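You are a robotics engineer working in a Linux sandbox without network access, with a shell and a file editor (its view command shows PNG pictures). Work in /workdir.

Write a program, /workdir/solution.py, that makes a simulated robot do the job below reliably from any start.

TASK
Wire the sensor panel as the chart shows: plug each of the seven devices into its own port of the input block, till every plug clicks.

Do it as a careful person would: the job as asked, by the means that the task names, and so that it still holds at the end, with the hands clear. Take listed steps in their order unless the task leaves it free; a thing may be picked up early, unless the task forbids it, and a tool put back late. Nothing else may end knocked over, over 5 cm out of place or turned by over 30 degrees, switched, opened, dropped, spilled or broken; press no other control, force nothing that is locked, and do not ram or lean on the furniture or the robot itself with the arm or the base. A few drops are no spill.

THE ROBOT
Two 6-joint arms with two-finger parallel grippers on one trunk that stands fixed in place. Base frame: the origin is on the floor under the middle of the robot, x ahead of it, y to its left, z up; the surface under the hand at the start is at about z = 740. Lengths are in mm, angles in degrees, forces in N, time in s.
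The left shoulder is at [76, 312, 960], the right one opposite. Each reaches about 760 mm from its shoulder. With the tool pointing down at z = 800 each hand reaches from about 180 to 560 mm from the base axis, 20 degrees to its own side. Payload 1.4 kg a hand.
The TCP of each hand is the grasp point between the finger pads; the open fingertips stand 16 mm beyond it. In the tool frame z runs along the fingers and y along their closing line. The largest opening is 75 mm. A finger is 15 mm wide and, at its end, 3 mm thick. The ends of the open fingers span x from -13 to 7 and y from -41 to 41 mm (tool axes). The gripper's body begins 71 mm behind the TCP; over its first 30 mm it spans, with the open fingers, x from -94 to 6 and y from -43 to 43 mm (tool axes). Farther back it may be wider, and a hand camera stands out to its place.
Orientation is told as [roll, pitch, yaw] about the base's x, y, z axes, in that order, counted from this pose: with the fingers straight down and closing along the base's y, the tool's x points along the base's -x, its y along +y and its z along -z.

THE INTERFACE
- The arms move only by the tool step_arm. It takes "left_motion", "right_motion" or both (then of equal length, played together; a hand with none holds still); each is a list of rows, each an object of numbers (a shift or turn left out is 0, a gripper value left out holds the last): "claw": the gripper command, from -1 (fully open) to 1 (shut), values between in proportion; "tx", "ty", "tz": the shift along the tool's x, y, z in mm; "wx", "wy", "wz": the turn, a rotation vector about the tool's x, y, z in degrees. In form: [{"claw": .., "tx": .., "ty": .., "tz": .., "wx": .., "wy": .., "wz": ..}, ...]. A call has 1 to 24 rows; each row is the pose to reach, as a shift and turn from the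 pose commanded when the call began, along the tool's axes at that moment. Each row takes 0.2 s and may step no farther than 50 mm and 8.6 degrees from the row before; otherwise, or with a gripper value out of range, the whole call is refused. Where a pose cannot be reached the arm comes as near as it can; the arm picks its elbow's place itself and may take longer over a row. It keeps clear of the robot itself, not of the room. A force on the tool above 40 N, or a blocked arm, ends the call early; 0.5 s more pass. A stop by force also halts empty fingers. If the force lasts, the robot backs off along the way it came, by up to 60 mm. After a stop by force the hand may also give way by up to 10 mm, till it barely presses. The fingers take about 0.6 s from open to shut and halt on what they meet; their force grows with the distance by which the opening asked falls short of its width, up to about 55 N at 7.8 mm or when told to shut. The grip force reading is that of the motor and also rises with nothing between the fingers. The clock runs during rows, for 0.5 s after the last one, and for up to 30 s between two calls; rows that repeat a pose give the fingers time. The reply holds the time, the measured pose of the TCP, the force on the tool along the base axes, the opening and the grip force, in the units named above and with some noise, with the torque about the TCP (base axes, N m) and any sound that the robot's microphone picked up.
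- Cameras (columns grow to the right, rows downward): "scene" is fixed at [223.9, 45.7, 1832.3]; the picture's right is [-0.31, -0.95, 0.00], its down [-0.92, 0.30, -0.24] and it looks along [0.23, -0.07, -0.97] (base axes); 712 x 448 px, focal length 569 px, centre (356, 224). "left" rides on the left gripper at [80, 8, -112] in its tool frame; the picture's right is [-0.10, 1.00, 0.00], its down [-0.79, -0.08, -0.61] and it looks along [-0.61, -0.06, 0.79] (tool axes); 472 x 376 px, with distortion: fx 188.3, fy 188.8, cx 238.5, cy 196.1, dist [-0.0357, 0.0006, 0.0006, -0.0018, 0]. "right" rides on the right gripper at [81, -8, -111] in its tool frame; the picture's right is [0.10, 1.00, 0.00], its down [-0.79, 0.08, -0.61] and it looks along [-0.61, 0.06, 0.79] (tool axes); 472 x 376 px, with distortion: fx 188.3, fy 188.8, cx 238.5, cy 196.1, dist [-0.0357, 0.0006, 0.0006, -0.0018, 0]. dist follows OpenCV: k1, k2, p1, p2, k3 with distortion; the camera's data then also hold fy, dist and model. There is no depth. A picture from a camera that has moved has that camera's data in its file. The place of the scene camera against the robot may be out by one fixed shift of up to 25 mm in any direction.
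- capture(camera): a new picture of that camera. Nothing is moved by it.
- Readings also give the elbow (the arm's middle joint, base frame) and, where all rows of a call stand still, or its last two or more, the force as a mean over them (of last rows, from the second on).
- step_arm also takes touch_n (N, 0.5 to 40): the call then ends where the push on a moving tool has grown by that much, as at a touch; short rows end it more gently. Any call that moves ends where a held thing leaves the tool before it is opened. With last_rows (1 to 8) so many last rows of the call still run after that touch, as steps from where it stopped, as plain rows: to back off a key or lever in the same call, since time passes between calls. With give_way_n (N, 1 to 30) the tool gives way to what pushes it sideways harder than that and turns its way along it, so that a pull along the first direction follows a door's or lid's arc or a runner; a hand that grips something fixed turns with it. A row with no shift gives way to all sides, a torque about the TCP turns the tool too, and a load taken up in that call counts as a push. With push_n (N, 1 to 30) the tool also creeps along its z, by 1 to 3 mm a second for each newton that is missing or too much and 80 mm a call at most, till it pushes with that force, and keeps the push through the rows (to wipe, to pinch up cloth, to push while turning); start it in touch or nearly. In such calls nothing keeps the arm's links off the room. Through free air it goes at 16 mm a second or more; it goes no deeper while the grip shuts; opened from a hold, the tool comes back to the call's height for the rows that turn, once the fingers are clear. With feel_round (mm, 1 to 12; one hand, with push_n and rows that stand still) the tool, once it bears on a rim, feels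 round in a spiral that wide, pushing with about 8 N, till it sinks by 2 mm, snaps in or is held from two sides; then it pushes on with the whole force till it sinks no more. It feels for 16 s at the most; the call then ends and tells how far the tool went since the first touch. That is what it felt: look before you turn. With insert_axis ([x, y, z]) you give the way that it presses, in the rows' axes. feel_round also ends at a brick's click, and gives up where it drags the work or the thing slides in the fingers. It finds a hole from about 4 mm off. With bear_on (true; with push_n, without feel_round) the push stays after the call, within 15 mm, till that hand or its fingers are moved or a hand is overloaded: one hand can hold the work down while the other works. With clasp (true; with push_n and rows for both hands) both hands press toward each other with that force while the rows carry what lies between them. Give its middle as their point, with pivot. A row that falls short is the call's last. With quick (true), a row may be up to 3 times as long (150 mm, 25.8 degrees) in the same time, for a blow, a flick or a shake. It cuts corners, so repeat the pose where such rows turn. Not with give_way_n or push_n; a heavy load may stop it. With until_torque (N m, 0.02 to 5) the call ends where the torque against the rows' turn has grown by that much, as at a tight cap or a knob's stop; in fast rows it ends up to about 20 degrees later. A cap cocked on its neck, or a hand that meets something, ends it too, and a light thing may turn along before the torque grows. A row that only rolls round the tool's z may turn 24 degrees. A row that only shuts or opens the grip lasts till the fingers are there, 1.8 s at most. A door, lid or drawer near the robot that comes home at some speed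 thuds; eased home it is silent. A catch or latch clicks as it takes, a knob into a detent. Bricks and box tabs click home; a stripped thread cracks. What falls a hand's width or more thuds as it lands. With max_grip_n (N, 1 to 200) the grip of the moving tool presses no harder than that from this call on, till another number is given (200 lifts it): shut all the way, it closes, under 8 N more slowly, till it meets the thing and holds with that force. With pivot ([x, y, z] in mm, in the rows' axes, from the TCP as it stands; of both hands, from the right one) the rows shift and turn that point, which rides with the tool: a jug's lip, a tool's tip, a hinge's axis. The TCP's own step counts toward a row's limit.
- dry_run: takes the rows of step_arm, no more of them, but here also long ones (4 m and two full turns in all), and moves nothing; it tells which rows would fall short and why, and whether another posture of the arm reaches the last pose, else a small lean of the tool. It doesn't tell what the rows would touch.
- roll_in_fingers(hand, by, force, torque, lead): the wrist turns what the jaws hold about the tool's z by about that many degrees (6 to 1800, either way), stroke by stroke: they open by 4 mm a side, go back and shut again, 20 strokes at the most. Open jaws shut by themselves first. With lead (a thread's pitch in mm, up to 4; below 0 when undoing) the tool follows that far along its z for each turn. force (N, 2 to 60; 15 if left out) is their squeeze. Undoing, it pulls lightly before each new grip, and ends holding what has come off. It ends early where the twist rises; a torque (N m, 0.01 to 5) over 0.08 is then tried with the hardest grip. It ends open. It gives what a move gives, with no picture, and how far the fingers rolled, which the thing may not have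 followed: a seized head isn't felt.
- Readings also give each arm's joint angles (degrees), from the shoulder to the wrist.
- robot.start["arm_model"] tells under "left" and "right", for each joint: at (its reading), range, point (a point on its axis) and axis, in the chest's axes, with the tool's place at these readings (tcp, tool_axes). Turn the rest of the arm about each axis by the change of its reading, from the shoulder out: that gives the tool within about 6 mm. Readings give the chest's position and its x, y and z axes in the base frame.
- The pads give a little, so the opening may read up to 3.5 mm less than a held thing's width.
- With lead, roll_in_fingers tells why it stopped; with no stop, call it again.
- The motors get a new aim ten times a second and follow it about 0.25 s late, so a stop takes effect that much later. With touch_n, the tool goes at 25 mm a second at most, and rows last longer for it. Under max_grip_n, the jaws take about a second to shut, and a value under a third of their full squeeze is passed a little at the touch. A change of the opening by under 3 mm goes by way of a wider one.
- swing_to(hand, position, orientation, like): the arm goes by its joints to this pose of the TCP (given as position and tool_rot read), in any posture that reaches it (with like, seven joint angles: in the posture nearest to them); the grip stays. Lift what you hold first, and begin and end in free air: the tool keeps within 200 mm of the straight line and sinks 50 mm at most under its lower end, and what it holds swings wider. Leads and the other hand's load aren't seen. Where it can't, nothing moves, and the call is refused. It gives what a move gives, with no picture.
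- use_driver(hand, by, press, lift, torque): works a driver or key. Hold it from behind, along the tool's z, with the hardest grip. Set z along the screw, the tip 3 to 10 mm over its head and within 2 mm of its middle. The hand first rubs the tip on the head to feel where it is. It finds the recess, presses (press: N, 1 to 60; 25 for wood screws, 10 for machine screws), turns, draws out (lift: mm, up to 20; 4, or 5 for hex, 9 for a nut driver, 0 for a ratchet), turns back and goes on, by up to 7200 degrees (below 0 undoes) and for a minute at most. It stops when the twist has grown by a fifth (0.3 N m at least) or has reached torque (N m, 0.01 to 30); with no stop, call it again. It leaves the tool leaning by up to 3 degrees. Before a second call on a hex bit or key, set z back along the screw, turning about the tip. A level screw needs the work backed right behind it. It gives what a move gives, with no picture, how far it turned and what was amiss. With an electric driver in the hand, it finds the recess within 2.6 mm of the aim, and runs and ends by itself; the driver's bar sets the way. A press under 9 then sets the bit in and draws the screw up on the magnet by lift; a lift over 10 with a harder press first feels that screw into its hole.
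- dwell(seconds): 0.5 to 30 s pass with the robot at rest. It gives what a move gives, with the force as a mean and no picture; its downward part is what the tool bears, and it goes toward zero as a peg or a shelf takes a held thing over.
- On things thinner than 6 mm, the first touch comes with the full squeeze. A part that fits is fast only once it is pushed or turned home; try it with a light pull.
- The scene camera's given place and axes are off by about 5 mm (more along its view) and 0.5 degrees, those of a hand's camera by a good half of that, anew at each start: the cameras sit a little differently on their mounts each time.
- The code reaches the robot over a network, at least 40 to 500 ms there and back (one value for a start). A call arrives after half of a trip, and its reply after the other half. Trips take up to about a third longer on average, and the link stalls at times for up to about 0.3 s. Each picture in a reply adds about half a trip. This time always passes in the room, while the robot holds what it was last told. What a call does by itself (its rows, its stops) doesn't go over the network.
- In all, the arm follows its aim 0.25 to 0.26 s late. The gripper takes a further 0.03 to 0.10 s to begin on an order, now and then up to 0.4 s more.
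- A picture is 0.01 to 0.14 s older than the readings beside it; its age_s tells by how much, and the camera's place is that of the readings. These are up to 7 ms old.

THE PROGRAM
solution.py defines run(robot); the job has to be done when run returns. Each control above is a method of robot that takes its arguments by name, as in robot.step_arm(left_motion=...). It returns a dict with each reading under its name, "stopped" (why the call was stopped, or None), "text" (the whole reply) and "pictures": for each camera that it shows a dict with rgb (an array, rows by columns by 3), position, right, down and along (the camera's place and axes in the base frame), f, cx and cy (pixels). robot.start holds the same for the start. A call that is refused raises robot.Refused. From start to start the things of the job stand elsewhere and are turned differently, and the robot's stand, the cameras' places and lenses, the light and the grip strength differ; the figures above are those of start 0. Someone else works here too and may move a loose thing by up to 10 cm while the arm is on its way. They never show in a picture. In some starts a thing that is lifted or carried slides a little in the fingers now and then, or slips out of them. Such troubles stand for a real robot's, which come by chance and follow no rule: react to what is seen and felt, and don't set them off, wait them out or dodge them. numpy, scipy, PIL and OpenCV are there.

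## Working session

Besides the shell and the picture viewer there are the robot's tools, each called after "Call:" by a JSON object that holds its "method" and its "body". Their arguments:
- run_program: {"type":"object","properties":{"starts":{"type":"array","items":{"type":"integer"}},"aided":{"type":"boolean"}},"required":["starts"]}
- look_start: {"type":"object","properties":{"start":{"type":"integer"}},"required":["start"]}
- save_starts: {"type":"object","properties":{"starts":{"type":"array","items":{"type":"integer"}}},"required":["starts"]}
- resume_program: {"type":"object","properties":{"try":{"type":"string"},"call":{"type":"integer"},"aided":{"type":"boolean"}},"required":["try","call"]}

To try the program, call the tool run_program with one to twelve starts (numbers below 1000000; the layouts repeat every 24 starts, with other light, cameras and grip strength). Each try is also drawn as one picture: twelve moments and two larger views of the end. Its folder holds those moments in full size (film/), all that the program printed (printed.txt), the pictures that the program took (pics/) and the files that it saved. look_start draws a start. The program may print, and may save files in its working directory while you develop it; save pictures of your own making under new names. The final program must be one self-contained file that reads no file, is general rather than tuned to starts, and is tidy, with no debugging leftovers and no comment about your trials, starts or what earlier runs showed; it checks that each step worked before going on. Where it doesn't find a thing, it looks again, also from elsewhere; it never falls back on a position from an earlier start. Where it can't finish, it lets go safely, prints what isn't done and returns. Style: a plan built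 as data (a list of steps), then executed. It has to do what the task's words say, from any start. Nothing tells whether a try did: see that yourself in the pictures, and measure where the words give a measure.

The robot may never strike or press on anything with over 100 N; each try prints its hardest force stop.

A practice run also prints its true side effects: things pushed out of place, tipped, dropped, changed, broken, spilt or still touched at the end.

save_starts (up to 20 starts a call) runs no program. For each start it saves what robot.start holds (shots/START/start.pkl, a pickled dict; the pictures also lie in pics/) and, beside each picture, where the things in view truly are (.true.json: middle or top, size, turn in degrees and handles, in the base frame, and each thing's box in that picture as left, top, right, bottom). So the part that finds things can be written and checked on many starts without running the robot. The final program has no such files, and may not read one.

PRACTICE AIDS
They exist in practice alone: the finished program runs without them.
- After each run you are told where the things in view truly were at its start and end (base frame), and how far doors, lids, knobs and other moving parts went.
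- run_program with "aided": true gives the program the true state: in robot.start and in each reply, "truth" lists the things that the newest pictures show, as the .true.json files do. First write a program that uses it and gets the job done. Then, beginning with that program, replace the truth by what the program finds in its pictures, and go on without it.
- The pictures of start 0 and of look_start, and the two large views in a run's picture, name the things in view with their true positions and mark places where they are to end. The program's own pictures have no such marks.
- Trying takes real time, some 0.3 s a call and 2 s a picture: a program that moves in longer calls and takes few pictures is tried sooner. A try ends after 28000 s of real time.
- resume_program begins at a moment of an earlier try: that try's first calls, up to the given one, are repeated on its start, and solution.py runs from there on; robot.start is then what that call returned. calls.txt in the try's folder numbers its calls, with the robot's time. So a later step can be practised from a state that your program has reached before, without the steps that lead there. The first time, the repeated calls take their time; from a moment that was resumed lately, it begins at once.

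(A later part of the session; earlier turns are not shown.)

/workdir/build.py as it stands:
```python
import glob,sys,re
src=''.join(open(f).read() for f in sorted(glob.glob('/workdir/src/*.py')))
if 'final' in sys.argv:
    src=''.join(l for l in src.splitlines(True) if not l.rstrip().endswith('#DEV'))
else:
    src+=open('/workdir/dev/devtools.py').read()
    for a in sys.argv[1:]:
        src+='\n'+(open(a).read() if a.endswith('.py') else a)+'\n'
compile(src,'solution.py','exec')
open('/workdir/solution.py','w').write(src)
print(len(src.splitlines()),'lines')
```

```bash
cd /workdir && cat src/g_arm.py src/h_bench.py
```

```text
class Arm:
    """One arm. Its readings are off by degrees, so each picture of the panel teaches a model of where it truly is.

    Poses that go in and out of this class are true ones, in the panel's frame.
    """

    LINK_MASS = np.array([1.5, 1.0, 0.45, 0.35, 0.8])
    YIELD = np.degrees(1 / np.array([80, 80, 80, 40, 10, 10]))      # degrees per N m
    MOST_LEAD = 110.0       # an aim that is farther from the hand counts as a blocked arm
    BEAM_FRONT, BEAM_Z = 174.0, 850.0       # the beam that carries the arms, in the base frame
    IDLE_FRICTION = np.array([0.42, 0.33, 0.38, 0.68, 0.72, 0.78])      # degrees by which an unloaded joint trails its aim
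    # Prior spread of the model: the panel's place; each joint's offset, flex under load and play; the camera's mount.
    SPREAD = np.r_[25, 25, 8, 0.008, 0.008, 0.08, np.radians([1, 1.5, 1.5, 3, 3, 3]), np.radians([0.01, 0.15, 0.3, 0.8, 0.8, 0.01]),
                   np.radians([0.15] * 6), [1.5] * 3, [0.005] * 3]

    def __init__(self, robot, side):
        self.robot, self.side, self.sign = robot, side, 1 if side == 'left' else -1
        self.chain = Chain(robot.start, side)
        self.base = pose(np.eye(3), [-AHEAD, 0, -TABLE_Z])      # the robot's base in the panel's frame
        self.model, self.sightings, self.drift = np.zeros(len(self.SPREAD)), [], np.zeros(6)
        self.sag, self.stickiness = np.zeros(6), np.ones(6)
        self.table_level = 120.0
        self.aim, self.aim_is_sure, self.clicked = None, False, False
        self.take(robot.start)
        self.rest = np.array([0.0, 20, 115, 60, 90, 0])
        self.told_mount = self.mount = inv(self.reading) @ View(robot.start['pictures'][side]).told

    def take(self, reply):
        turn = Rotation.from_euler('xyz', reply[self.side + '_tool_rot'], degrees=True).as_matrix()
        self.reading = pose(turn @ DOWN_POSE, reply[self.side + '_position'])
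        self.aim = self.reading if self.aim is None else self.aim
        self.gap = reply[self.side + '_finger_gap']
        self.joints = list(reply[self.side + '_joint angles'])
        self.q = self.chain.solve(self.reading, np.array(self.joints)[Chain.JOINTS], 0)[0]
        self.trail = self.chain.solve(self.aim, self.q, 0)[0] - self.q

    # ---- where the hand truly is

    def load(self, q):
        """Rough torque of the arm's weight on each joint."""
        F, P, A = self.chain.forward(q)
        lever = np.array([(P[1] + P[2]) / 2, (P[2] + P[3]) / 2, (P[3] + P[4]) / 2, P[4], 0.7 * P[5] + 0.3 * F[:3, 3]]) - P[:, None]
        reach = lever[..., 0] * A[:, None, 1] - lever[..., 1] * A[:, None, 0]
        return np.triu(reach, -1) @ self.LINK_MASS * 9.81e-3

    def camera(self, q, play, with_jacobian=False):
        m, load = self.model, self.load(q)
        F, P, A = self.chain.forward(q + np.degrees(m[6:12] + m[12:18] * load + m[18:24] * play))
        B = nudged(np.eye(4), m[:6]) @ self.base
        C = B @ F @ self.mount @ nudged(np.eye(4), m[24:])
        if not with_jacobian:
            return C
        A, R, eye, zero = A @ B[:3, :3].T, C[:3, :3], np.eye(3), np.zeros((3, 3))
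        joints = np.vstack([np.cross(A, C[:3, 3] - placed(B, P)).T, A.T])
        return C, np.hstack([np.block([[eye, np.cross(eye, C[:3, 3] - m[:3]).T], [zero, eye]]),
                             joints, joints * load, joints * play, np.block([[R, zero], [zero, R]])])

    def learn(self, T, information):
        covariance = 0.4 * np.linalg.inv(information + 1e-6 * np.eye(6)) + np.diag([0.5] * 3 + [0.003] * 3) ** 2
        self.sightings.append((self.q, self.play(), T, np.linalg.inv(covariance)))
        for _ in range(4 if len(self.sightings) < 4 else 1):
            H = np.diag(self.SPREAD ** -2.0)
            g = -H @ self.model
            for q, play, seen, weight in self.sightings[:8] + self.sightings[8:][-60:]:
                C, J = self.camera(q, play, True)
                error = difference(C, seen)
                weight = weight / (1 + (len(self.sightings) > 3) * (error @ weight @ error) / 25)
                H, g = H + J.T @ weight @ J, g + J.T @ weight @ error
            self.model = self.model + np.linalg.solve(H, g)

    def play(self):
        return np.clip(self.trail / 0.5, -1, 1)

    def tool(self, q=None):
        camera = self.camera(self.q, self.play()) if q is None else self.camera(q, np.zeros(6))
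        return nudged(camera, self.drift) @ inv(self.mount)

    def joints_for(self, T, q=None, margin=4.0):
        """Joint readings that put the tool at T, or None."""
        q = self.q if q is None else q
        for allowed in (30, 5, 1):
            q, miss = self.chain.solve(self.chain.forward(q)[0] @ inv(self.tool(q)) @ T, q, margin)
            if miss > allowed:
                return None
        return q if self.room(q) > min(0, self.room(self.q) - 1) else None

    def room(self, q):
        """How far elbow and wrist are from the table's side, where a wall may be, and the hand from the beam and the upper arm."""
        F, P, _ = self.chain.forward(q)
        wall = TABLE_HALF_WIDTH - (np.abs(placed(self.base, P[2:])[:, 1]) + [60, 47, 47, 47]).max()
        balls = hand_balls(0)[hand_balls(0)[:, 3] > 0]
        points, upper_arm = placed(F, balls[:, :3]), unit(P[2] - P[1])
        beam = np.hypot(np.maximum(points[:, 0] - self.BEAM_FRONT, 0), np.maximum(np.abs(points[:, 2] - self.BEAM_Z) - 17, 0))
        link = np.linalg.norm(points - P[1] - np.maximum((points - P[1]) @ upper_arm, 0)[:, None] * upper_arm, axis=1) - 47
        return min(wall, (np.minimum(beam, link) - balls[:, 3]).min())

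    # ---- looking

    def snapshot(self):
        reply = self.robot.capture(camera=self.side)
        view, self.clicked = View(reply['pictures'][self.side]), self.clicked or 'snap' in reply['text']
        view.blind = view.cover(hand_silhouette(self.gap), 2, self.mount)
        view.table_level = self.table_level = view.table_level or self.table_level
        q = self.chain.solve(view.told @ inv(self.told_mount), self.q, 0)[0]
        self.q, self.trail = q, self.trail + self.q - q
        return view

    def look(self, without=()):
        """A picture with the true pose of its camera; `without` names sockets that are plugged."""
        view = self.snapshot()
        expected = self.camera(self.q, self.play())
        if len(self.sightings) < 4:
            T, share, information = lock_on_panel(view, expected, without)
        else:
            spread = (3, 0.015) if len(self.sightings) < 8 else (1.2, 0.005)
            T, share, information = PANEL.track(view, expected, [5, 4, 3, 2, 2], spread, without)
            if 0 < share < 0.5:
                wider = PANEL.track(view, expected, [12, 10, 8, 6, 4, 3, 2, 2], (6, 0.03), without)
                T, share, information = wider if wider[1] > share + 0.15 else (T, share, information)
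        view.locked, self.drift = share > (0.6 if len(self.sightings) < 4 else 0.42), np.zeros(6)
        if view.locked:
            self.learn(T, information)
            self.drift = difference(self.camera(self.q, self.play()), T)
        view.T = nudged(self.camera(self.q, self.play()), self.drift)
        note(f'look {self.side} share {share:.2f} surprise', difference(expected, T) * [1, 1, 1, 57.3, 57.3, 57.3]); keep(self, view) #DEV
        return view

    def find_fingers(self, views):
        """Corrects the camera's mount from pictures of the open fingers. Tells whether they were seen."""
        outline, fits = finger_outline(self.gap), []
        for view in views:
            view.blind = np.zeros_like(view.blind)
            fits.append(outline.track(view, self.told_mount, [9, 8, 6, 5, 4, 3, 2, 2], (3, 0.004)))
        offsets = [difference(self.told_mount, T) for T, share, _ in fits if share > 0.6]
        note('fingers', [(round(f[1], 2), difference(self.told_mount, f[0])[:3]) for f in fits]) #DEV
        if offsets:
            self.mount = nudged(self.told_mount, np.median(offsets, 0))
        return bool(offsets)

    # ---- moving

    def confirm_aim(self):
        """Rows count from the robot's commanded pose, which no reading tells. A swing to where the hand is sets it."""
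        angles = Rotation.from_matrix(self.reading[:3, :3] @ DOWN_POSE).as_euler('xyz', degrees=True)
        try:
            reply = self.robot.swing_to(hand=self.side, position=self.reading[:3, 3].tolist(), orientation=angles.tolist(), like=self.joints)
        except self.robot.Refused as why:
            note('swing refused', why) #DEV
            return
        self.aim, self.aim_is_sure = self.reading, not reply['stopped']
        self.take(reply)

    def send(self, aims, gap=None, **options):
        """Plays the aims (poses as the robot reads them), split into rows of allowed length. Returns the last reply."""
        poses = [self.aim]
        for aim in aims:
            last, (mm, degrees) = poses[-1], apart(poses[-1], aim)
            parts = math.ceil(max(mm / 48, degrees / 8.3, 1e-6))
            poses += [between(last, aim, (i + 1) / parts) for i in range(parts)]
        for first in range(1, len(poses), 24):
            part = poses[first:first + 24]
            rows = [dict(zip(('tx', 'ty', 'tz', 'wx', 'wy', 'wz'), np.r_[D[:3, 3], np.degrees(rotvec(D[:3, :3]))].round(4).tolist()))
                    for D in inv(self.aim) @ np.array(part)]
            if gap is not None:
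                rows = [{**row, 'claw': float(np.clip(1 - 2 * gap / MAX_GAP, -1, 1))} for row in rows]
            reply = self.robot.step_arm(**{self.side + '_motion': rows}, **options)
            reply['cut'] = bool(reply['stopped']) or 'out of reach' in reply['text']
            self.aim, self.aim_is_sure = (None, False) if reply['cut'] else (part[-1], self.aim_is_sure)
            self.take(reply)
            self.clicked = self.clicked or 'snap' in reply['text']
            if reply['cut']:
                break
        return reply

    def friction(self, q):
        """Degrees by which each joint trails a moving aim."""
        return self.stickiness * (self.IDLE_FRICTION + 0.16 * self.YIELD * np.abs(self.load(q)))

    def aim_at(self, q):
        return self.chain.forward(np.clip(q + self.sag, self.chain.low + 1, self.chain.high - 1))[0]

    def follow(self, path, gap=None, speed=1.0, free=True, pressing=None, **options):
        """Goes through the joint waypoints, each joint's aim leading by its friction.

        `free`: it ends in free air. `pressing`: a point of the tool and the force that it is to keep up.
        """
        if not self.aim_is_sure:
            self.confirm_aim()
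        aims, before = [], self.q
        for q in path:
            step = q - before
            mm, degrees = apart(self.chain.forward(before)[0], self.chain.forward(q)[0])
            count = max(1, math.ceil(max(mm / 42, degrees / 7.5, np.abs(step).max() / 9) / speed))
            way = np.clip(step / 0.12, -1, 1)
            lead = way * self.friction(q) + (0 if pressing is None else self.bend(q, *pressing))
            aims += [self.aim_at(before + share * step + lead) for share in np.arange(1, count + 1) / count]
            before = q
        reply = self.send(aims + aims[-1:], gap, **options)
        miss = np.clip(before - self.q, -1, 1)
        note('  follow', int(free), 'miss', before - self.q, 'way', way.round(), 'sag', self.sag, 'stick', self.stickiness, 'q', self.q.round(), 'F', reply[self.side + '_ft_force']); _dump(('move', dict(call=_DEV['calls'], side=self.side, free=free, cut=reply['cut'], q=self.q, goal=before, way=way, step=step, trail=self.trail, load=self.load(self.q), F=reply[self.side + '_ft_force']))) #DEV
        if free and not reply['cut']:
            self.sag = np.clip(0.9 * self.sag + 0.45 * miss, -1.5, 1.5)
            self.stickiness = np.clip(self.stickiness + 0.08 * miss * way, 0.6, 1.6)
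        return reply

    def bend(self, q, point, force):
        """How far the joints' aims must lead for a `point` of the tool to press with this force: the joints are springs."""
        F, origins, axes = self.chain.forward(q)
        return self.YIELD * (np.cross(axes, placed(F, point) - origins) @ (self.base[:3, :3].T @ force)) / 1000

    def leaning(self, T, point, force):
        """The aim that holds the tool at T while its `point` presses with this force."""
        q = self.joints_for(T, margin=1.0)
        q = self.q if q is None else q
        bend = self.bend(q, point, force)
        lead = np.clip((q - self.q) / 0.5, -1, 1) * self.friction(q)
        aims = (self.aim_at(q + lead + share * bend) for share in np.arange(1, 0, -0.04))
        return next((aim for aim in aims if apart(aim, self.reading)[0] < self.MOST_LEAD), self.aim)

    def ease_to(self, aim, rows, **options):
        return self.send([between(self.aim, aim, share) for share in np.arange(1, rows + 1) / rows] + [aim] * 2, **options)

    def relax(self):
        return self.ease_to(self.aim_at(self.q), 3)

    def straight(self, A, B, q):
        """Joint waypoints along the straight line from A to B, or None."""
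        path = []
        for T in glide(A, B, 40, 15):
            q = self.joints_for(T, q, margin=2.5)
            if q is None:
                return None
            path.append(q)
        return path

    def line(self, T, **options):
        """Goes straight to T. Tells whether the move ran to its end."""
        path = self.straight(self.tool(), T, self.q)
        if path is None: note('line unreachable') #DEV
        return path is not None and not self.follow(path, **options)['cut']

    def settle(self, goal, point, allowed, tries):
        """Creeps up to the goal, until a point of the tool is off by less than `allowed` (ahead, sideways, up)."""
        across = unit(goal[:3, 1] * [1, 1, 0])
        for _ in range(tries):
            off = np.array([np.cross(across, UP), across, UP]) @ (placed(self.tool(), point) - placed(goal, point))
            note('settle', off) #DEV
            if (np.abs(off) < allowed).all():
                break
            self.line(goal, speed=0.3)

    def grip(self, gap, **options):
        return self.send([self.aim] * 3, gap, **options)


# ---------------------------------------------------------------- what stands in the way

SEATED_DEPTH, TETHER = 11.0, 240.0


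def colour_of(socket):
    return {**DEVICES, **PORTS}[socket][2]


def standing(socket):
    return Plug(colour_of(socket), SOCKETS[socket] - SEATED_DEPTH * UP, -UP)


def arch(a, b):
    """The likely course of a cable from plug a to plug b."""
    s = np.linspace(0, 1, 40)[:, None]
    ends = a.at(PLUG_LENGTH), b.at(PLUG_LENGTH)
    curves = [(1 - s) ** 3 * ends[0] + 3 * (1 - s) ** 2 * s * (ends[0] - pull * a.axis) + 3 * (1 - s) * s ** 2 * (ends[1] - pull * b.axis)
              + s ** 3 * ends[1] for pull in range(20, 200, 15)]
    return min(curves, key=lambda curve: abs(np.linalg.norm(np.diff(curve, axis=0), axis=1).sum() - CABLE_LENGTH))


class Bench:
    """The table as last seen: the panel, the plugs and cables, and tall things such as the chart."""

    CELL = 4.0
    XS, YS = np.arange(-320, 400, CELL), np.arange(-600, 601, CELL)
    CELLS = grid(XS, YS, [0]).reshape(len(XS), len(YS), 3)
    ON_PANEL = (np.abs(CELLS[..., :2]) < np.add(PLATE, 12)).all(2)

    def __init__(self):
        self.plugged = []
        self.arches = {}
        self.loose = {1: [], -1: []}
        self.forget_tries()
        self.seen_bare = np.zeros(self.ON_PANEL.shape, bool)
        self.note_table([])
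        self.arrange()

    def forget_tries(self):
        self.failed_grips, self.tried_places = [], np.zeros((0, 3))

    def note_table(self, views):
        """Whatever is beyond the panel and has never shown the table's blue counts as a tall thing."""
        for view in views:
            uv = view.project(self.CELLS)
            self.seen_bare |= (sample(view.channel['yellow'], uv) < view.table_tone / 2) & view.shows(uv)
        bare = cv2.morphologyEx(self.seen_bare.astype(np.uint8), cv2.MORPH_OPEN, np.ones((2, 2)), borderValue=0)
        self.top = cv2.morphologyEx(bare | self.ON_PANEL, cv2.MORPH_CLOSE, np.ones((9, 9))) > 0
        tall = (~self.top & (self.CELLS[..., 0] > PLATE[0] + 45)).astype(np.uint8)
        self.from_tall = self.CELL * (cv2.distanceTransform(1 - tall, cv2.DIST_L2, 5) - cv2.distanceTransform(tall, cv2.DIST_L2, 5))
        self.from_edge = self.CELL * cv2.distanceTransform((self.top & ~self.ON_PANEL).astype(np.uint8), cv2.DIST_L2, 5)

    def lookup(self, plan, points):
        return sample(plan, (points[..., 1::-1] - [self.YS[0], self.XS[0]]) / self.CELL)

    def arrange(self, but=None):
        """Gathers the obstacles, leaving out one plug and its cable."""
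        def tree(parts):
            return cKDTree(np.vstack([[0, 0, -500], *parts]))
        backs, loose = np.arange(6, 50, 5.0), [plug for plug in self.loose[1] + self.loose[-1] if plug is not but]
        cables = np.vstack([[0, 0, -500], *[plug.cable for plug in loose], *self.arches.values()])
        if but is not None:
            cables = cables[cdist(cables, but.cable[:22]).min(1) > 7]
        self.fixed = tree([standing(socket).at(backs) for socket in self.plugged] + [centre - 7 * UP for centre in [*SOCKETS.values(), CAP]])
        self.movable, self.bendable = tree([plug.at(backs) for plug in loose]), tree([cables])

    def lift(self, plug):
        """Forgets a plug that the hand has taken, with the rest of its lead."""
        for side, plugs in self.loose.items():
            self.loose[side] = [other for other in plugs if other is not plug and np.linalg.norm(other.at(PLUG_LENGTH) - plug.cable[-1]) > 8]
        self.arrange()

    def room(self, poses, balls):
        """For each pose of these balls: their distance from fixed things, from loose plugs and from cables (up to 20 mm)."""
        poses, nearest = np.array(poses), np.full((3, len(poses)), 20.0)
        for radius in np.unique(balls[:, 3]):
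            some = balls[balls[:, 3] == radius, :3]
            points = (some @ poses[:, :3, :3].transpose(0, 2, 1) + poses[:, None, :3, 3]).reshape(-1, 3)
            fingertip = np.tile((some[:, 2] > 0) & (radius == 0), len(poses))      # these may graze
            fixed, movable, bendable = (tree.query(points, distance_upper_bound=radius + 29)[0] for tree in (self.fixed, self.movable, self.bendable))
            from_tall = self.lookup(self.from_tall, points)
            fixed = np.min([np.minimum(points[:, 2], PANEL.distance(points)) + 6 * fingertip, fixed - 8.5 + 3 * fingertip,
                            np.maximum(from_tall, (points[:, 2] - 70 + 2 * from_tall) / 2.2) - 6, TABLE_HALF_WIDTH - np.abs(points[:, 1])], 0)
            distances = np.array([fixed, movable - 8, bendable - CABLE_RADIUS]) - radius
            nearest = np.minimum(nearest, distances.reshape(3, len(poses), -1).min(2))
        return nearest.T

    def crowding(self, poses, balls, margins):
        """For each pose a cost that grows as the balls come nearer than the margins; about 10 at a touch."""
        short = np.maximum(1 - self.room(poses, balls) / margins, 0)
        return (np.minimum(short, [99, 2, 1.5]) ** 2) @ [16.0, 5.0, 1.5]
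```

```bash
cd /workdir && cat src/i_planning.py; cat dev/devtools.py; cat dev/sum.py
```

```text
# ---------------------------------------------------------------- choosing grips and ways

OPEN_GAP, NARROW_GAP, HOLD_GAP, RELEASE_GAP = 32.0, 24.0, 14.0, 28.0
GRIP_BACK = 34.0        # the pads go so far behind a plug's tip
SLOPES = [59, 63, 67, 72, 77, 83]       # of the fingers to the table; at less, the gripper's body meets it
PUSH_LEAN = 57.0        # a plug that leans more in the fingers is turned to this, lest the camera meet the panel
LIGHT_GRIP, TOUCH, PUSH = 1.0, 4.0, 20.0        # forces
ABOVE_PLUG, ABOVE_SOCKET = 45.0, 22.0
HANG_RADIUS, HANG_HEIGHT = 250.0, 345.0      # of a lead's free end about the socket of its other end


@dataclass
class Grip:
    plug: Plug              # for a grip on the cable: a plug in line with the cable at that place
    back: float             # how far behind the plug's tip the pads are
    tool: np.ndarray
    gap: float = OPEN_GAP
    cost: float = 0.0
    way: object = None #DEV


def moved(plug, T):
    return Plug(plug.colour, placed(T, plug.tip), T[:3, :3] @ plug.axis, plug.score)


def laden_balls(held):
    backs = np.arange(5, PLUG_LENGTH, 8)
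    return np.vstack([hand_balls(HOLD_GAP), np.c_[held.at(backs), plug_radius(backs) - 3]])


def fingertip_height(T, gap):
    balls = hand_balls(round(gap))
    return placed(T, balls[balls[:, 2] > 12, :3])[:, 2].min()


def grip_on(plug, back, lean, roll, skew, gap):
    """`lean` lies between fingers and plug, with the camera on the nose's side; `roll` is about the plug, `skew` across it."""
    closing = rot(plug.axis, roll) @ unit(np.cross(plug.axis, UP))
    over = np.cross(closing, plug.axis)
    c, s = math.cos(math.radians(lean)), math.sin(math.radians(lean))
    R = rot(over, skew) @ np.stack([s * plug.axis + c * over, closing, c * plug.axis - s * over], 1)
    lowest = fingertip_height(pose(R, plug.at(back) - R @ PAD), gap)
    return Grip(plug, back, pose(R, plug.at(back) - min(lowest, 2.5) * over - R @ PAD), gap, (min(lowest, 0) / 1.5) ** 2)


def lean_of(held):
    """The angle between the fingers and the held plug; below zero if the camera is on the cable's side."""
    return math.degrees(math.atan2(held.axis[0], held.axis[2]))


def back_of(held):
    """How far behind the held plug's tip the pads are."""
    return (held.tip - PAD) @ held.axis


def swivelled(held, lean):
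    """The held plug, turned between the pads."""
    axis = rot([0, 1, 0], lean) @ UP
    return Plug(held.colour, held.at(back_of(held)) + back_of(held) * axis, axis)


def fits_socket(held):
    """Whether the pads are on the plug's body, and the fingers at an angle that leaves them room at a socket."""
    return BODY_FROM + 4 < back_of(held) < BODY_TO + 3 and 35 < lean_of(held) < 82


def low_grips(plug):
    """Grips that leave the hand clear of the panel when the plug points down."""
    for slope, roll, skew, gap in grid(SLOPES, [0, -8, 8], [0, -10, 10], [OPEN_GAP, NARROW_GAP]):
        lean = slope + rise_of(plug.axis)
        if 45 < lean < 80:
            grip = grip_on(plug, GRIP_BACK, lean, roll, skew, gap)
            grip.cost += (max(lean - PUSH_LEAN, 0) / 7) ** 2 + (roll / 7) ** 2 + (skew / 7) ** 2 + 2 * (gap < OPEN_GAP) + (rise_of(plug.axis) / 20) ** 2
            grip.way = np.array([lean, roll, skew, gap]).round() #DEV
            yield grip


def top_grips(plug, back=GRIP_BACK, gaps=(OPEN_GAP, NARROW_GAP, 20.0), turned=0, cost=12.0):
    """Grips from above. They need little room, but serve only to lay the plug elsewhere."""
    for slope, roll, skew, gap in grid([70, 85, 100, 120], [0, -15, 15, -35, 35], [0, -20, 20], gaps):
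        grip = grip_on(plug, back, slope + rise_of(plug.axis) * (-1 if turned else 1), roll, turned + skew, gap)
        grip.cost += cost + ((slope - 80) / 22) ** 2 + (roll / 12) ** 2 + (skew / 14) ** 2 + (OPEN_GAP - gap) / 5
        grip.way = np.array([slope, roll, turned + skew, gap, back]).round() #DEV
        yield grip


def turned_grips(plug):
    """Grips from above for a plug that points away from the robot."""
    return top_grips(plug, turned=180, cost=15.0)


def cable_grips(plug):
    for i, turned in itertools.product(range(2, min(len(plug.cable) - 2, 20), 3), (0, 180)):
        back, axis = PLUG_LENGTH + CABLE_STEP * i, unit(plug.cable[i - 2] - plug.cable[i + 2])
        if abs(axis[2]) < 0.85:
            yield from top_grips(Plug(plug.colour, plug.cable[i] + back * axis, axis), back, [NARROW_GAP], turned, 24 + i / 2)


def best_grip(arm, bench, grips, limit):
    """The cheapest of these grips that the arm reaches and that costs less than the limit, or None."""
    grips, best = [grip for grip in grips if grip.cost < limit], None
    for gap in {grip.gap for grip in grips}:
        some = [grip for grip in grips if grip.gap == gap]
        costs = np.max([bench.crowding([shifted(grip.tool, height * UP) for grip in some], hand_balls(opening), [5, 6, 4])
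                        for height, opening in ((0, gap), (0, HOLD_GAP + 4), (20, gap))], 0)
        for grip, cost in zip(some, costs):
            grip.cost += cost + 6 * sum(math.exp(-np.hypot(*np.divide(apart(T, grip.tool), [12, 20])) ** 2) for T in bench.failed_grips)
    for grip in sorted(grips, key=lambda grip: grip.cost)[:70]:
        if grip.cost > limit:
            break
        q = arm.joints_for(grip.tool, arm.rest)
        if q is not None:
            grip.cost += (max(60 - q[2], 0) / 12) ** 2
            if grip.cost < limit and arm.joints_for(shifted(grip.tool, ABOVE_PLUG * UP), q) is not None:
                best, limit = grip, grip.cost
    return best


def spots_on_table(arm, socket):
    """Where a plug might be laid: middles, headings and costs. If `socket` holds the lead's other end, the cable
    arches from it to the table and curls on from there."""
    if socket is None:
        x, y, pointing = grid(np.arange(-130, 100, 32), np.arange(230, 431, 33), [200, 230, 260]).T
        return np.c_[x, arm.sign * y, 0 * x], arm.sign * pointing, ((pointing - 240) / 60) ** 2 + ((y - 280) / 120) ** 2
    bearing = np.arange(39, 160, 6)
    pointing = arm.sign * (bearing + 42)
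    return SOCKETS[socket] + 130 * heading(arm.sign * bearing) + 61 * heading(pointing), pointing, ((bearing - 87) / 35) ** 2


def free_places(arm, bench, held, spots, ways):
    """(cost, plug) for those spots where the table is free, cheapest first. `ways` (slope, skew) are grips that need room."""
    middles, pointing, costs = spots
    middles, axes = middles * [1, 1, 0] + REST_HEIGHT * UP, heading(pointing)
    costs = costs + (np.maximum(middles[:, 0], 0) / 30) ** 2      # far off, the wrist can't bend to a plug that points back
    costs = costs + 8 * np.exp(-(cdist(middles, bench.tried_places) / 35) ** 2).sum(1)
    spine = middles[:, None] + np.array([-20, 0, 25, 50])[:, None] * axes[:, None]
    for spare, weight in ((bench.lookup(bench.from_edge, spine) - 10, 12), (bench.movable.query(spine)[0] - 12, 12), (bench.bendable.query(spine)[0], 4)):
        costs = costs + weight * np.maximum(1 - spare.min(1) / 30, 0) ** 2
    plugs = [Plug(held.colour, middle + GRIP_BACK * axis, axis) for middle, axis in zip(middles, axes)]
    tools = [[grip_on(plug, GRIP_BACK, slope, 0, skew, OPEN_GAP).tool for plug in plugs] for slope, skew in ways]
    costs = costs + np.max([bench.crowding(poses, hand_balls(NARROW_GAP), [12, 16, 4]) for poses in tools], 0)
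    places = []
    for index in np.argsort(costs):
        q = arm.joints_for(tools[0][index], arm.rest, margin=6.0)
        if q is not None and all(arm.joints_for(shifted(poses[index], 30 * UP), q, margin=6.0) is not None for poses in tools):
            places.append((costs[index] + (max(65 - q[2], 0) / 12) ** 2, plugs[index]))
        if len(places) == 25 or len(places) > 10 and costs[index] > min(places, key=lambda place: place[0])[0] + 6:
            break
    return sorted(places, key=lambda place: place[0])


def lay_down_pose(arm, bench, held, socket):
    """The tool's pose that puts the held plug where it can be taken again, or None."""
    lean, back, now = lean_of(held), back_of(held), moved(held, arm.tool())
    slope, skew = float(np.clip(lean % 180, 75, 100)), 180 * (lean < 0)
    places = free_places(arm, bench, held, spots_on_table(arm, socket), [(slope, skew), (70, 0)])
    for cost, plug in sorted(places, key=lambda place: place[0] + np.linalg.norm(place[1].tip - now.tip) / 100):
        for height in (2, 10, 20, 35):
            T = shifted(grip_on(plug, back, slope, 0, skew, OPEN_GAP).tool, height * UP)
            if bench.room([T], hand_balls(OPEN_GAP))[0, 0] > 2 and arm.joints_for(T, arm.rest) is not None:
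                note('place', plug.at(33).round(), round(bearing_of(plug.axis)), round(cost, 1)) #DEV
                bench.tried_places = np.vstack([bench.tried_places, plug.at(GRIP_BACK)])
                return T
    return None


def hang_pose(arm, bench, held, socket):
    """The tool's pose that lets the lead's free end dangle beyond the place where it is to lie, or None."""
    for cost, plug in free_places(arm, bench, held, spots_on_table(arm, socket), [(70, 0)]):
        for radius, give in itertools.product((HANG_RADIUS, HANG_RADIUS - 45), (0, -20, -40, -60)):
            over = SOCKETS[socket] + radius * unit((plug.at(GRIP_BACK) - SOCKETS[socket]) * [1, 1, 0])
            R = upright(held, -10 * arm.sign, over, give)[:3, :3]
            tail = over * [1, 1, 0] + [-25 + 0.3 * give, 0, HANG_HEIGHT]
            T = pose(R, tail - R @ held.at(PLUG_LENGTH))
            q = arm.joints_for(T, arm.rest, margin=12.0)
            sunk = None if q is None else arm.joints_for(shifted(T, -75 * UP), q, margin=8.0)
            if sunk is not None and min(arm.room(q), arm.room(sunk)) > 18:
                note('hang for', plug.at(33).round(), round(cost, 1), 'radius', radius, 'give', give, q.round()) #DEV
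                return T
    return None


def upright(held, yaw, tip, give=0.0):
    """The tool's pose that points the held plug down at `tip`; `give` lowers the camera's side by so many degrees."""
    R = tool_axes(yaw, 60)
    R = rot(R[:, 1], -give) @ Rotation.align_vectors([-UP], [R @ held.axis])[0].as_matrix() @ R
    return pose(R, tip - R @ held.tip)


def backed_off(T, yaw):
    return shifted(T, 15 * UP - 35 * heading(yaw))


def approaches(arm, bench, held, socket):
    """The ways (yaw, give) in which the hand can set the held plug into the socket and push it home, cheapest first."""
    mouth, seat, choices = SOCKETS[socket], standing(socket).tip, []
    turned = held if lean_of(held) < PUSH_LEAN + 5 else swivelled(held, PUSH_LEAN)
    gives = np.array([0.0] if turned is held else [0.0, -3, -6, -9, -12])
    for yaw in np.arange(-110, 111, 5.0):
        costs = bench.crowding([upright(held, yaw, mouth - 5 * UP, give) for give in gives], hand_balls(HOLD_GAP), [11, 9, 14]) + (gives / 5) ** 2
        give = gives[costs.argmin()]
        hover, pushed = upright(held, yaw, mouth + ABOVE_SOCKET * UP, give), upright(turned, yaw, seat, give=3)
        q = arm.joints_for(pushed, arm.rest, margin=5.0)
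        if q is not None and all(arm.joints_for(T, q) is not None for T in (hover, shifted(hover, -28 * UP))):
            leaving = [upright(turned, yaw, seat), backed_off(upright(turned, yaw, seat), yaw)]
            cost = costs.min() + bench.crowding([hover, pushed], hand_balls(HOLD_GAP), [9, 9, 14]).sum()
            cost += bench.crowding(leaving, hand_balls(RELEASE_GAP), [6, 6, 8]).max()
            cost += (max(18 - arm.room(q + arm.bend(q, turned.tip, -PUSH * UP)), 0) / 5) ** 2
            choices.append((cost + ((yaw + 20 * arm.sign) / 60) ** 2, yaw, give))
    note('yaws', [(int(y), int(g), round(c, 1)) for c, y, g in sorted(choices)[:6]]) #DEV
    return [choice[1:] for choice in sorted(choices)]


def route(arm, bench, goal, balls, strain=None):
    """Joint waypoints to the goal: straight, or by way of a place over each end. `strain` prices the pull on a cable."""
    def leg(A, B):
        poses = glide(A, B, 22, 10)
        cost = bench.crowding(poses, balls, [14, 12, 16]) + (0 if strain is None else np.array([strain(T) for T in poses]))
        return apart(A, B)[0] / 60 + cost.sum()

    def ways_out(T):
        back = unit(np.cross(UP, T[:3, 1]))
        places = [shifted(T, height * UP + aside) for height in (0, 40, 85, 130, 175) if T[2, 3] + height < 290 or not height
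                  for aside in (np.zeros(3), 60 * back, [-70, 0, 0], [-140, 0, 0])]
        return [(leg(T, place), place) for place in places if arm.joints_for(place, arm.rest) is not None] or [(0, T)]

    def walk(stops):
        path = [arm.q]
        for A, B in zip(stops, stops[1:]):
            part = arm.straight(A, B, path[-1])
            if part is None:
                return None
            path += part
        return path[1:]

    start = arm.tool()
    best_cost, best = leg(start, goal), walk([start, goal])
    if best and best_cost < apart(start, goal)[0] / 60 + 1.5:
        return best
    best_cost = best_cost if best else math.inf
    pairs = [(a + b, apart(A, B)[0] / 60, A, B) for (a, A), (b, B) in itertools.product(ways_out(start), ways_out(goal))]
    for ends, length, A, B in sorted(pairs, key=lambda pair: pair[0] + pair[1])[:150]:
        if ends + length > best_cost:
            break
        cost = ends + leg(A, B)
        path = walk([start, A, B, goal]) if cost < best_cost - 0.3 else None
        if path:
            best_cost, best = cost, path
    note('route cost', round(best_cost, 1), 'length', round(apart(start, goal)[0] / 60, 1)) #DEV
    return best


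import pickle as _pickle, time as _time, traceback as _traceback
np.set_printoptions(precision=1, suppress=True, linewidth=250, legacy='1.25')
_DEV = {'calls': 0, 't': 0, 'trace': None}


def note(*a):
    if _DEV['trace'] is None:
        _DEV['trace'] = open('trace.txt', 'w')
    text = ' '.join(np.array2string(x, precision=2 if np.abs(x).max() <= 1 else 1) if isinstance(x, np.ndarray) else str(x) for x in a).replace('array', '')
    print(f"#{_DEV['calls']} t{_DEV['t']:.0f} c{_time.process_time():.0f}", text, file=_DEV['trace'], flush=True)


def _dump(item):
    with open('views.pkl', 'ab') as f:
        _pickle.dump(item, f)


def keep(arm, view):
    view.call = _DEV['calls']
    _dump(('view', dict(call=view.call, side=arm.side, rgb=view.rgb.astype(np.uint8), T=view.T, focus=view.focus, centre=view.centre, dist=view.distortion,
                        state={k: v for k, v in vars(arm).items() if k not in ('robot', 'chain', 'sightings')}, gap=arm.gap, mount=arm.mount, locked=view.locked, level=view.table_level, base=arm.base, told=view.told, q=arm.q)))


def keep_scene(job, arm):
    b = job.bench
    _dump(('scene', dict(call=_DEV['calls'], side=arm.side, views=[v.call for v in job.views], plugs=[(p.colour, p.tip, p.axis, p.score) for p in b.loose[arm.sign]],
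                         cables=[p.cable for p in b.loose[arm.sign]], plugged=list(b.plugged), arches=dict(b.arches), top=b.top, bare=b.seen_bare,
                         arm={k: v for k, v in vars(arm).items() if k not in ('robot', 'chain')}, chain=vars(arm.chain))))


CALL_LIMIT = 1000


class _Enough(Exception):
    pass


class _Spy:
    def __init__(self, robot):
        self._robot, self.start, self.Refused = robot, robot.start, robot.Refused

    def __getattr__(self, name):
        def call(**kw):
            if _DEV['calls'] > CALL_LIMIT:
                raise _Enough()
            r = getattr(self._robot, name)(**kw)
            _DEV['calls'] += 1
            _DEV['last'] = r
            _DEV['t'] = r.get('t', _DEV['t'])
            if name != 'capture':
                side = 'left' if 'left_motion' in kw or kw.get('hand') == 'left' else 'right'
                extra = [l for l in r['text'].split('\n') if not l.startswith(('left_', 'right_', 'chest', 't:', 'left joints', 'right joints', 'stops so far'))]
                options = {k: v for k, v in kw.items() if 'motion' not in k and k not in ('insert_axis', 'like', 'position', 'orientation')}
                if extra or options:
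                    note('  call', name, side, 'F', r[side + '_ft_force'], 'gap', r[side + '_finger_gap'], options or '', [e[:150] for e in extra])
            return r
        return call


_run = run


def run(robot):
    try:
        _run(_Spy(robot))
    except _Enough:
        note('CALL LIMIT')
        print('call limit')
    except Exception:
        note(_traceback.format_exc())
        raise


def restore(robot, run, call):
    """Job state as it was at about this call of an earlier run."""
    import glob
    f, scenes, views = open(glob.glob(f'/workdir/runs/{run}/views.pkl')[0], 'rb'), [], []
    while True:
        try:
            kind, d = _pickle.load(f)
        except Exception:
            break
        if d['call'] <= call and kind != 'move':
            (scenes if kind == 'scene' else views).append(d)
    job = Job.__new__(Job)
    job.arms, job.bench, job.views = {}, Bench(), []
    for sc in scenes:
        arm = Arm.__new__(Arm)
        vars(arm).update(sc['arm'])
        arm.chain = Chain.__new__(Chain)
        vars(arm.chain).update(sc['chain'])
        for v in views:
            if v['side'] == arm.side and 'state' in v:
                vars(arm).update(v['state'])
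        arm.robot, arm.aim, arm.aim_is_sure = robot, None, False
        arm.take(robot.start)
        job.arms[arm.side] = arm
        b = job.bench
        b.plugged, b.arches, b.seen_bare = list(sc['plugged']), dict(sc['arches']), sc['bare']
        b.loose[arm.sign] = [Plug(*p, c) for p, c in zip(sc['plugs'], sc['cables'])]
    job.bench.note_table([])
    job.bench.arrange()
    _DEV['calls'] = call
    return job


def true_plug(arm, near):
    """The true plug nearest to this point of the panel frame."""
    near = placed(inv(arm.base), near)
    plugs = [t for t in _DEV['last'].get('truth', []) if t['name'].endswith('plug')]
    if not plugs:
        return None
    t = min(plugs, key=lambda t: np.linalg.norm(near - t['centre']))
    return t['centre'], 'tilt', t['tilt'], 'yaw', t['yaw'], t['foot_top_z']


cv2.setNumThreads(1)


def truth(name, arm, held, picture=False):
    if 'truth' not in arm.robot.start:
        return
    if picture:
        keep_quiet = arm.robot.capture(camera=arm.side)
    mine = moved(held, arm.tool())
    near = placed(inv(arm.base), mine.at(26.5))
    plugs = [t for t in _DEV['last'].get('truth', []) if t['name'].endswith('plug')]
    if plugs:
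        t = min(plugs, key=lambda t: np.linalg.norm(near - t['centre']))
        note('TRUTH', repr((name, arm.side, mine.at(26.5).round(1).tolist(), mine.axis.round(3).tolist(), arm.tool()[:3, 1].round(3).tolist(), t['centre'], t['tilt'], t['yaw'], t['foot_top_z'])))


def watch(name, job, arm):
    if 'truth' not in arm.robot.start or job.bench.plugged and job.bench.plugged[-1] in DEVICES:
        return
    r = arm.robot.capture(camera='scene')
    now = [(*placed(arm.base, t['centre']).round().astype(int).tolist(), int(t['yaw']), int(t['tilt'])) for t in r['truth'] if t['name'].endswith('plug')]
    old = _DEV.get('plugs', [])
    note('WATCH', name, [p for p in now if not old or min(np.linalg.norm(np.subtract(p[:3], o[:3])) for o in old) > 6])
    _DEV['plugs'] = now
# sum.py RUNPREFIX [bad] : one line per attempt
import sys,re,glob
def nums(s): return [float(x) for x in re.findall(r'-?\d+\.?\d*(?:e-?\d+)?',s)]
bad='bad' in sys.argv
for d in sorted(glob.glob(f'/workdir/runs/{sys.argv[1]}*')):
    print('==',d.split('/')[-1],open(d+'/printed.txt').read().strip().replace('\n','; ')[-200:]); line=''; step=''; last=None; hs=0; first=True; tally=[0,0]
    def flush(end):
        global line,last
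        out=f'{step} {line}{end}'; plain=end=='OK' and line.count('(')==1 and 'p' not in line and 'STOP' not in line
        tally[end!='OK']+=1
        if (line or out!=last) and not (bad and plain): print(out.replace('-0 ','0 ').replace('-0,','0,').replace('-0)','0)').replace('/-0/','/0/').replace('the grip is not fit for a socket','unfit'))
        last=out; line=''
    for l in open(d+'/trace.txt'):
        m=re.match(r'#(\d+) t\d+ c\d+ +(.*)',l)
        if not m: continue
        c,t=m.groups()
        if t.startswith('=== STEP'):
            if line: flush('OK')
            step=re.findall(r"'([^']*)'",t); step=step[0] if step else ''
        elif t.startswith('SETBACK'): flush(f'!!#{c} '+t[8+len(step)+1:])
        elif t.startswith('chosen'): line+=f'#{c} g'+re.sub(r'[\s.]+',' ',t[6:]).replace('[ ','[').replace(' ]',']').strip()+' '; first=True
        elif t.startswith('at grip'): line+=f'z{nums(t)[-1]:.0f}'
        elif t.startswith('held back'): n=nums(t); line+=f'b{n[0]:.0f}d{n[1]:.0f}s{n[2]:.0f} '; hs=0
        elif t.startswith('hold gap'):
            n=nums(t); hs+=1
            if hs<2 or abs(n[1])>3: line+=f'h{n[0]:.0f}/{n[1]:.0f} '
        elif t.startswith('before'):
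            y=nums(t[t.index('yaw'):]); line+=(f'y{y[0]:.0f}#{c}' if first else ''); first=False
        elif t.startswith('lowered'): n=nums(t); line+=f'({n[0]:.0f},{n[1]:.0f},{n[2]-n[3]:.0f})'
        elif t.startswith('stood'): line+=f'u{nums(t)[0]:.0f}'
        elif t.startswith('pressed'): line+='C' if t.endswith('True') else 'p'
        elif t.startswith('pulled'): line+='^'
        elif 'leant' in t or 'stopped in' in t: line+=f'<STOP#{c}>'
        elif 'Traceback' in t: line+=' CRASH'
    if line: flush('OK')
    print('   ok/setbacks',tally,'calls',c)
```

```bash
cd /workdir && python3 build.py "CALL_LIMIT=1200" && python3 -m pyflakes solution.py 2>&1 | head -20; nproc
```

```text
1807 lines
python3.13: No module named pyflakes
2
```

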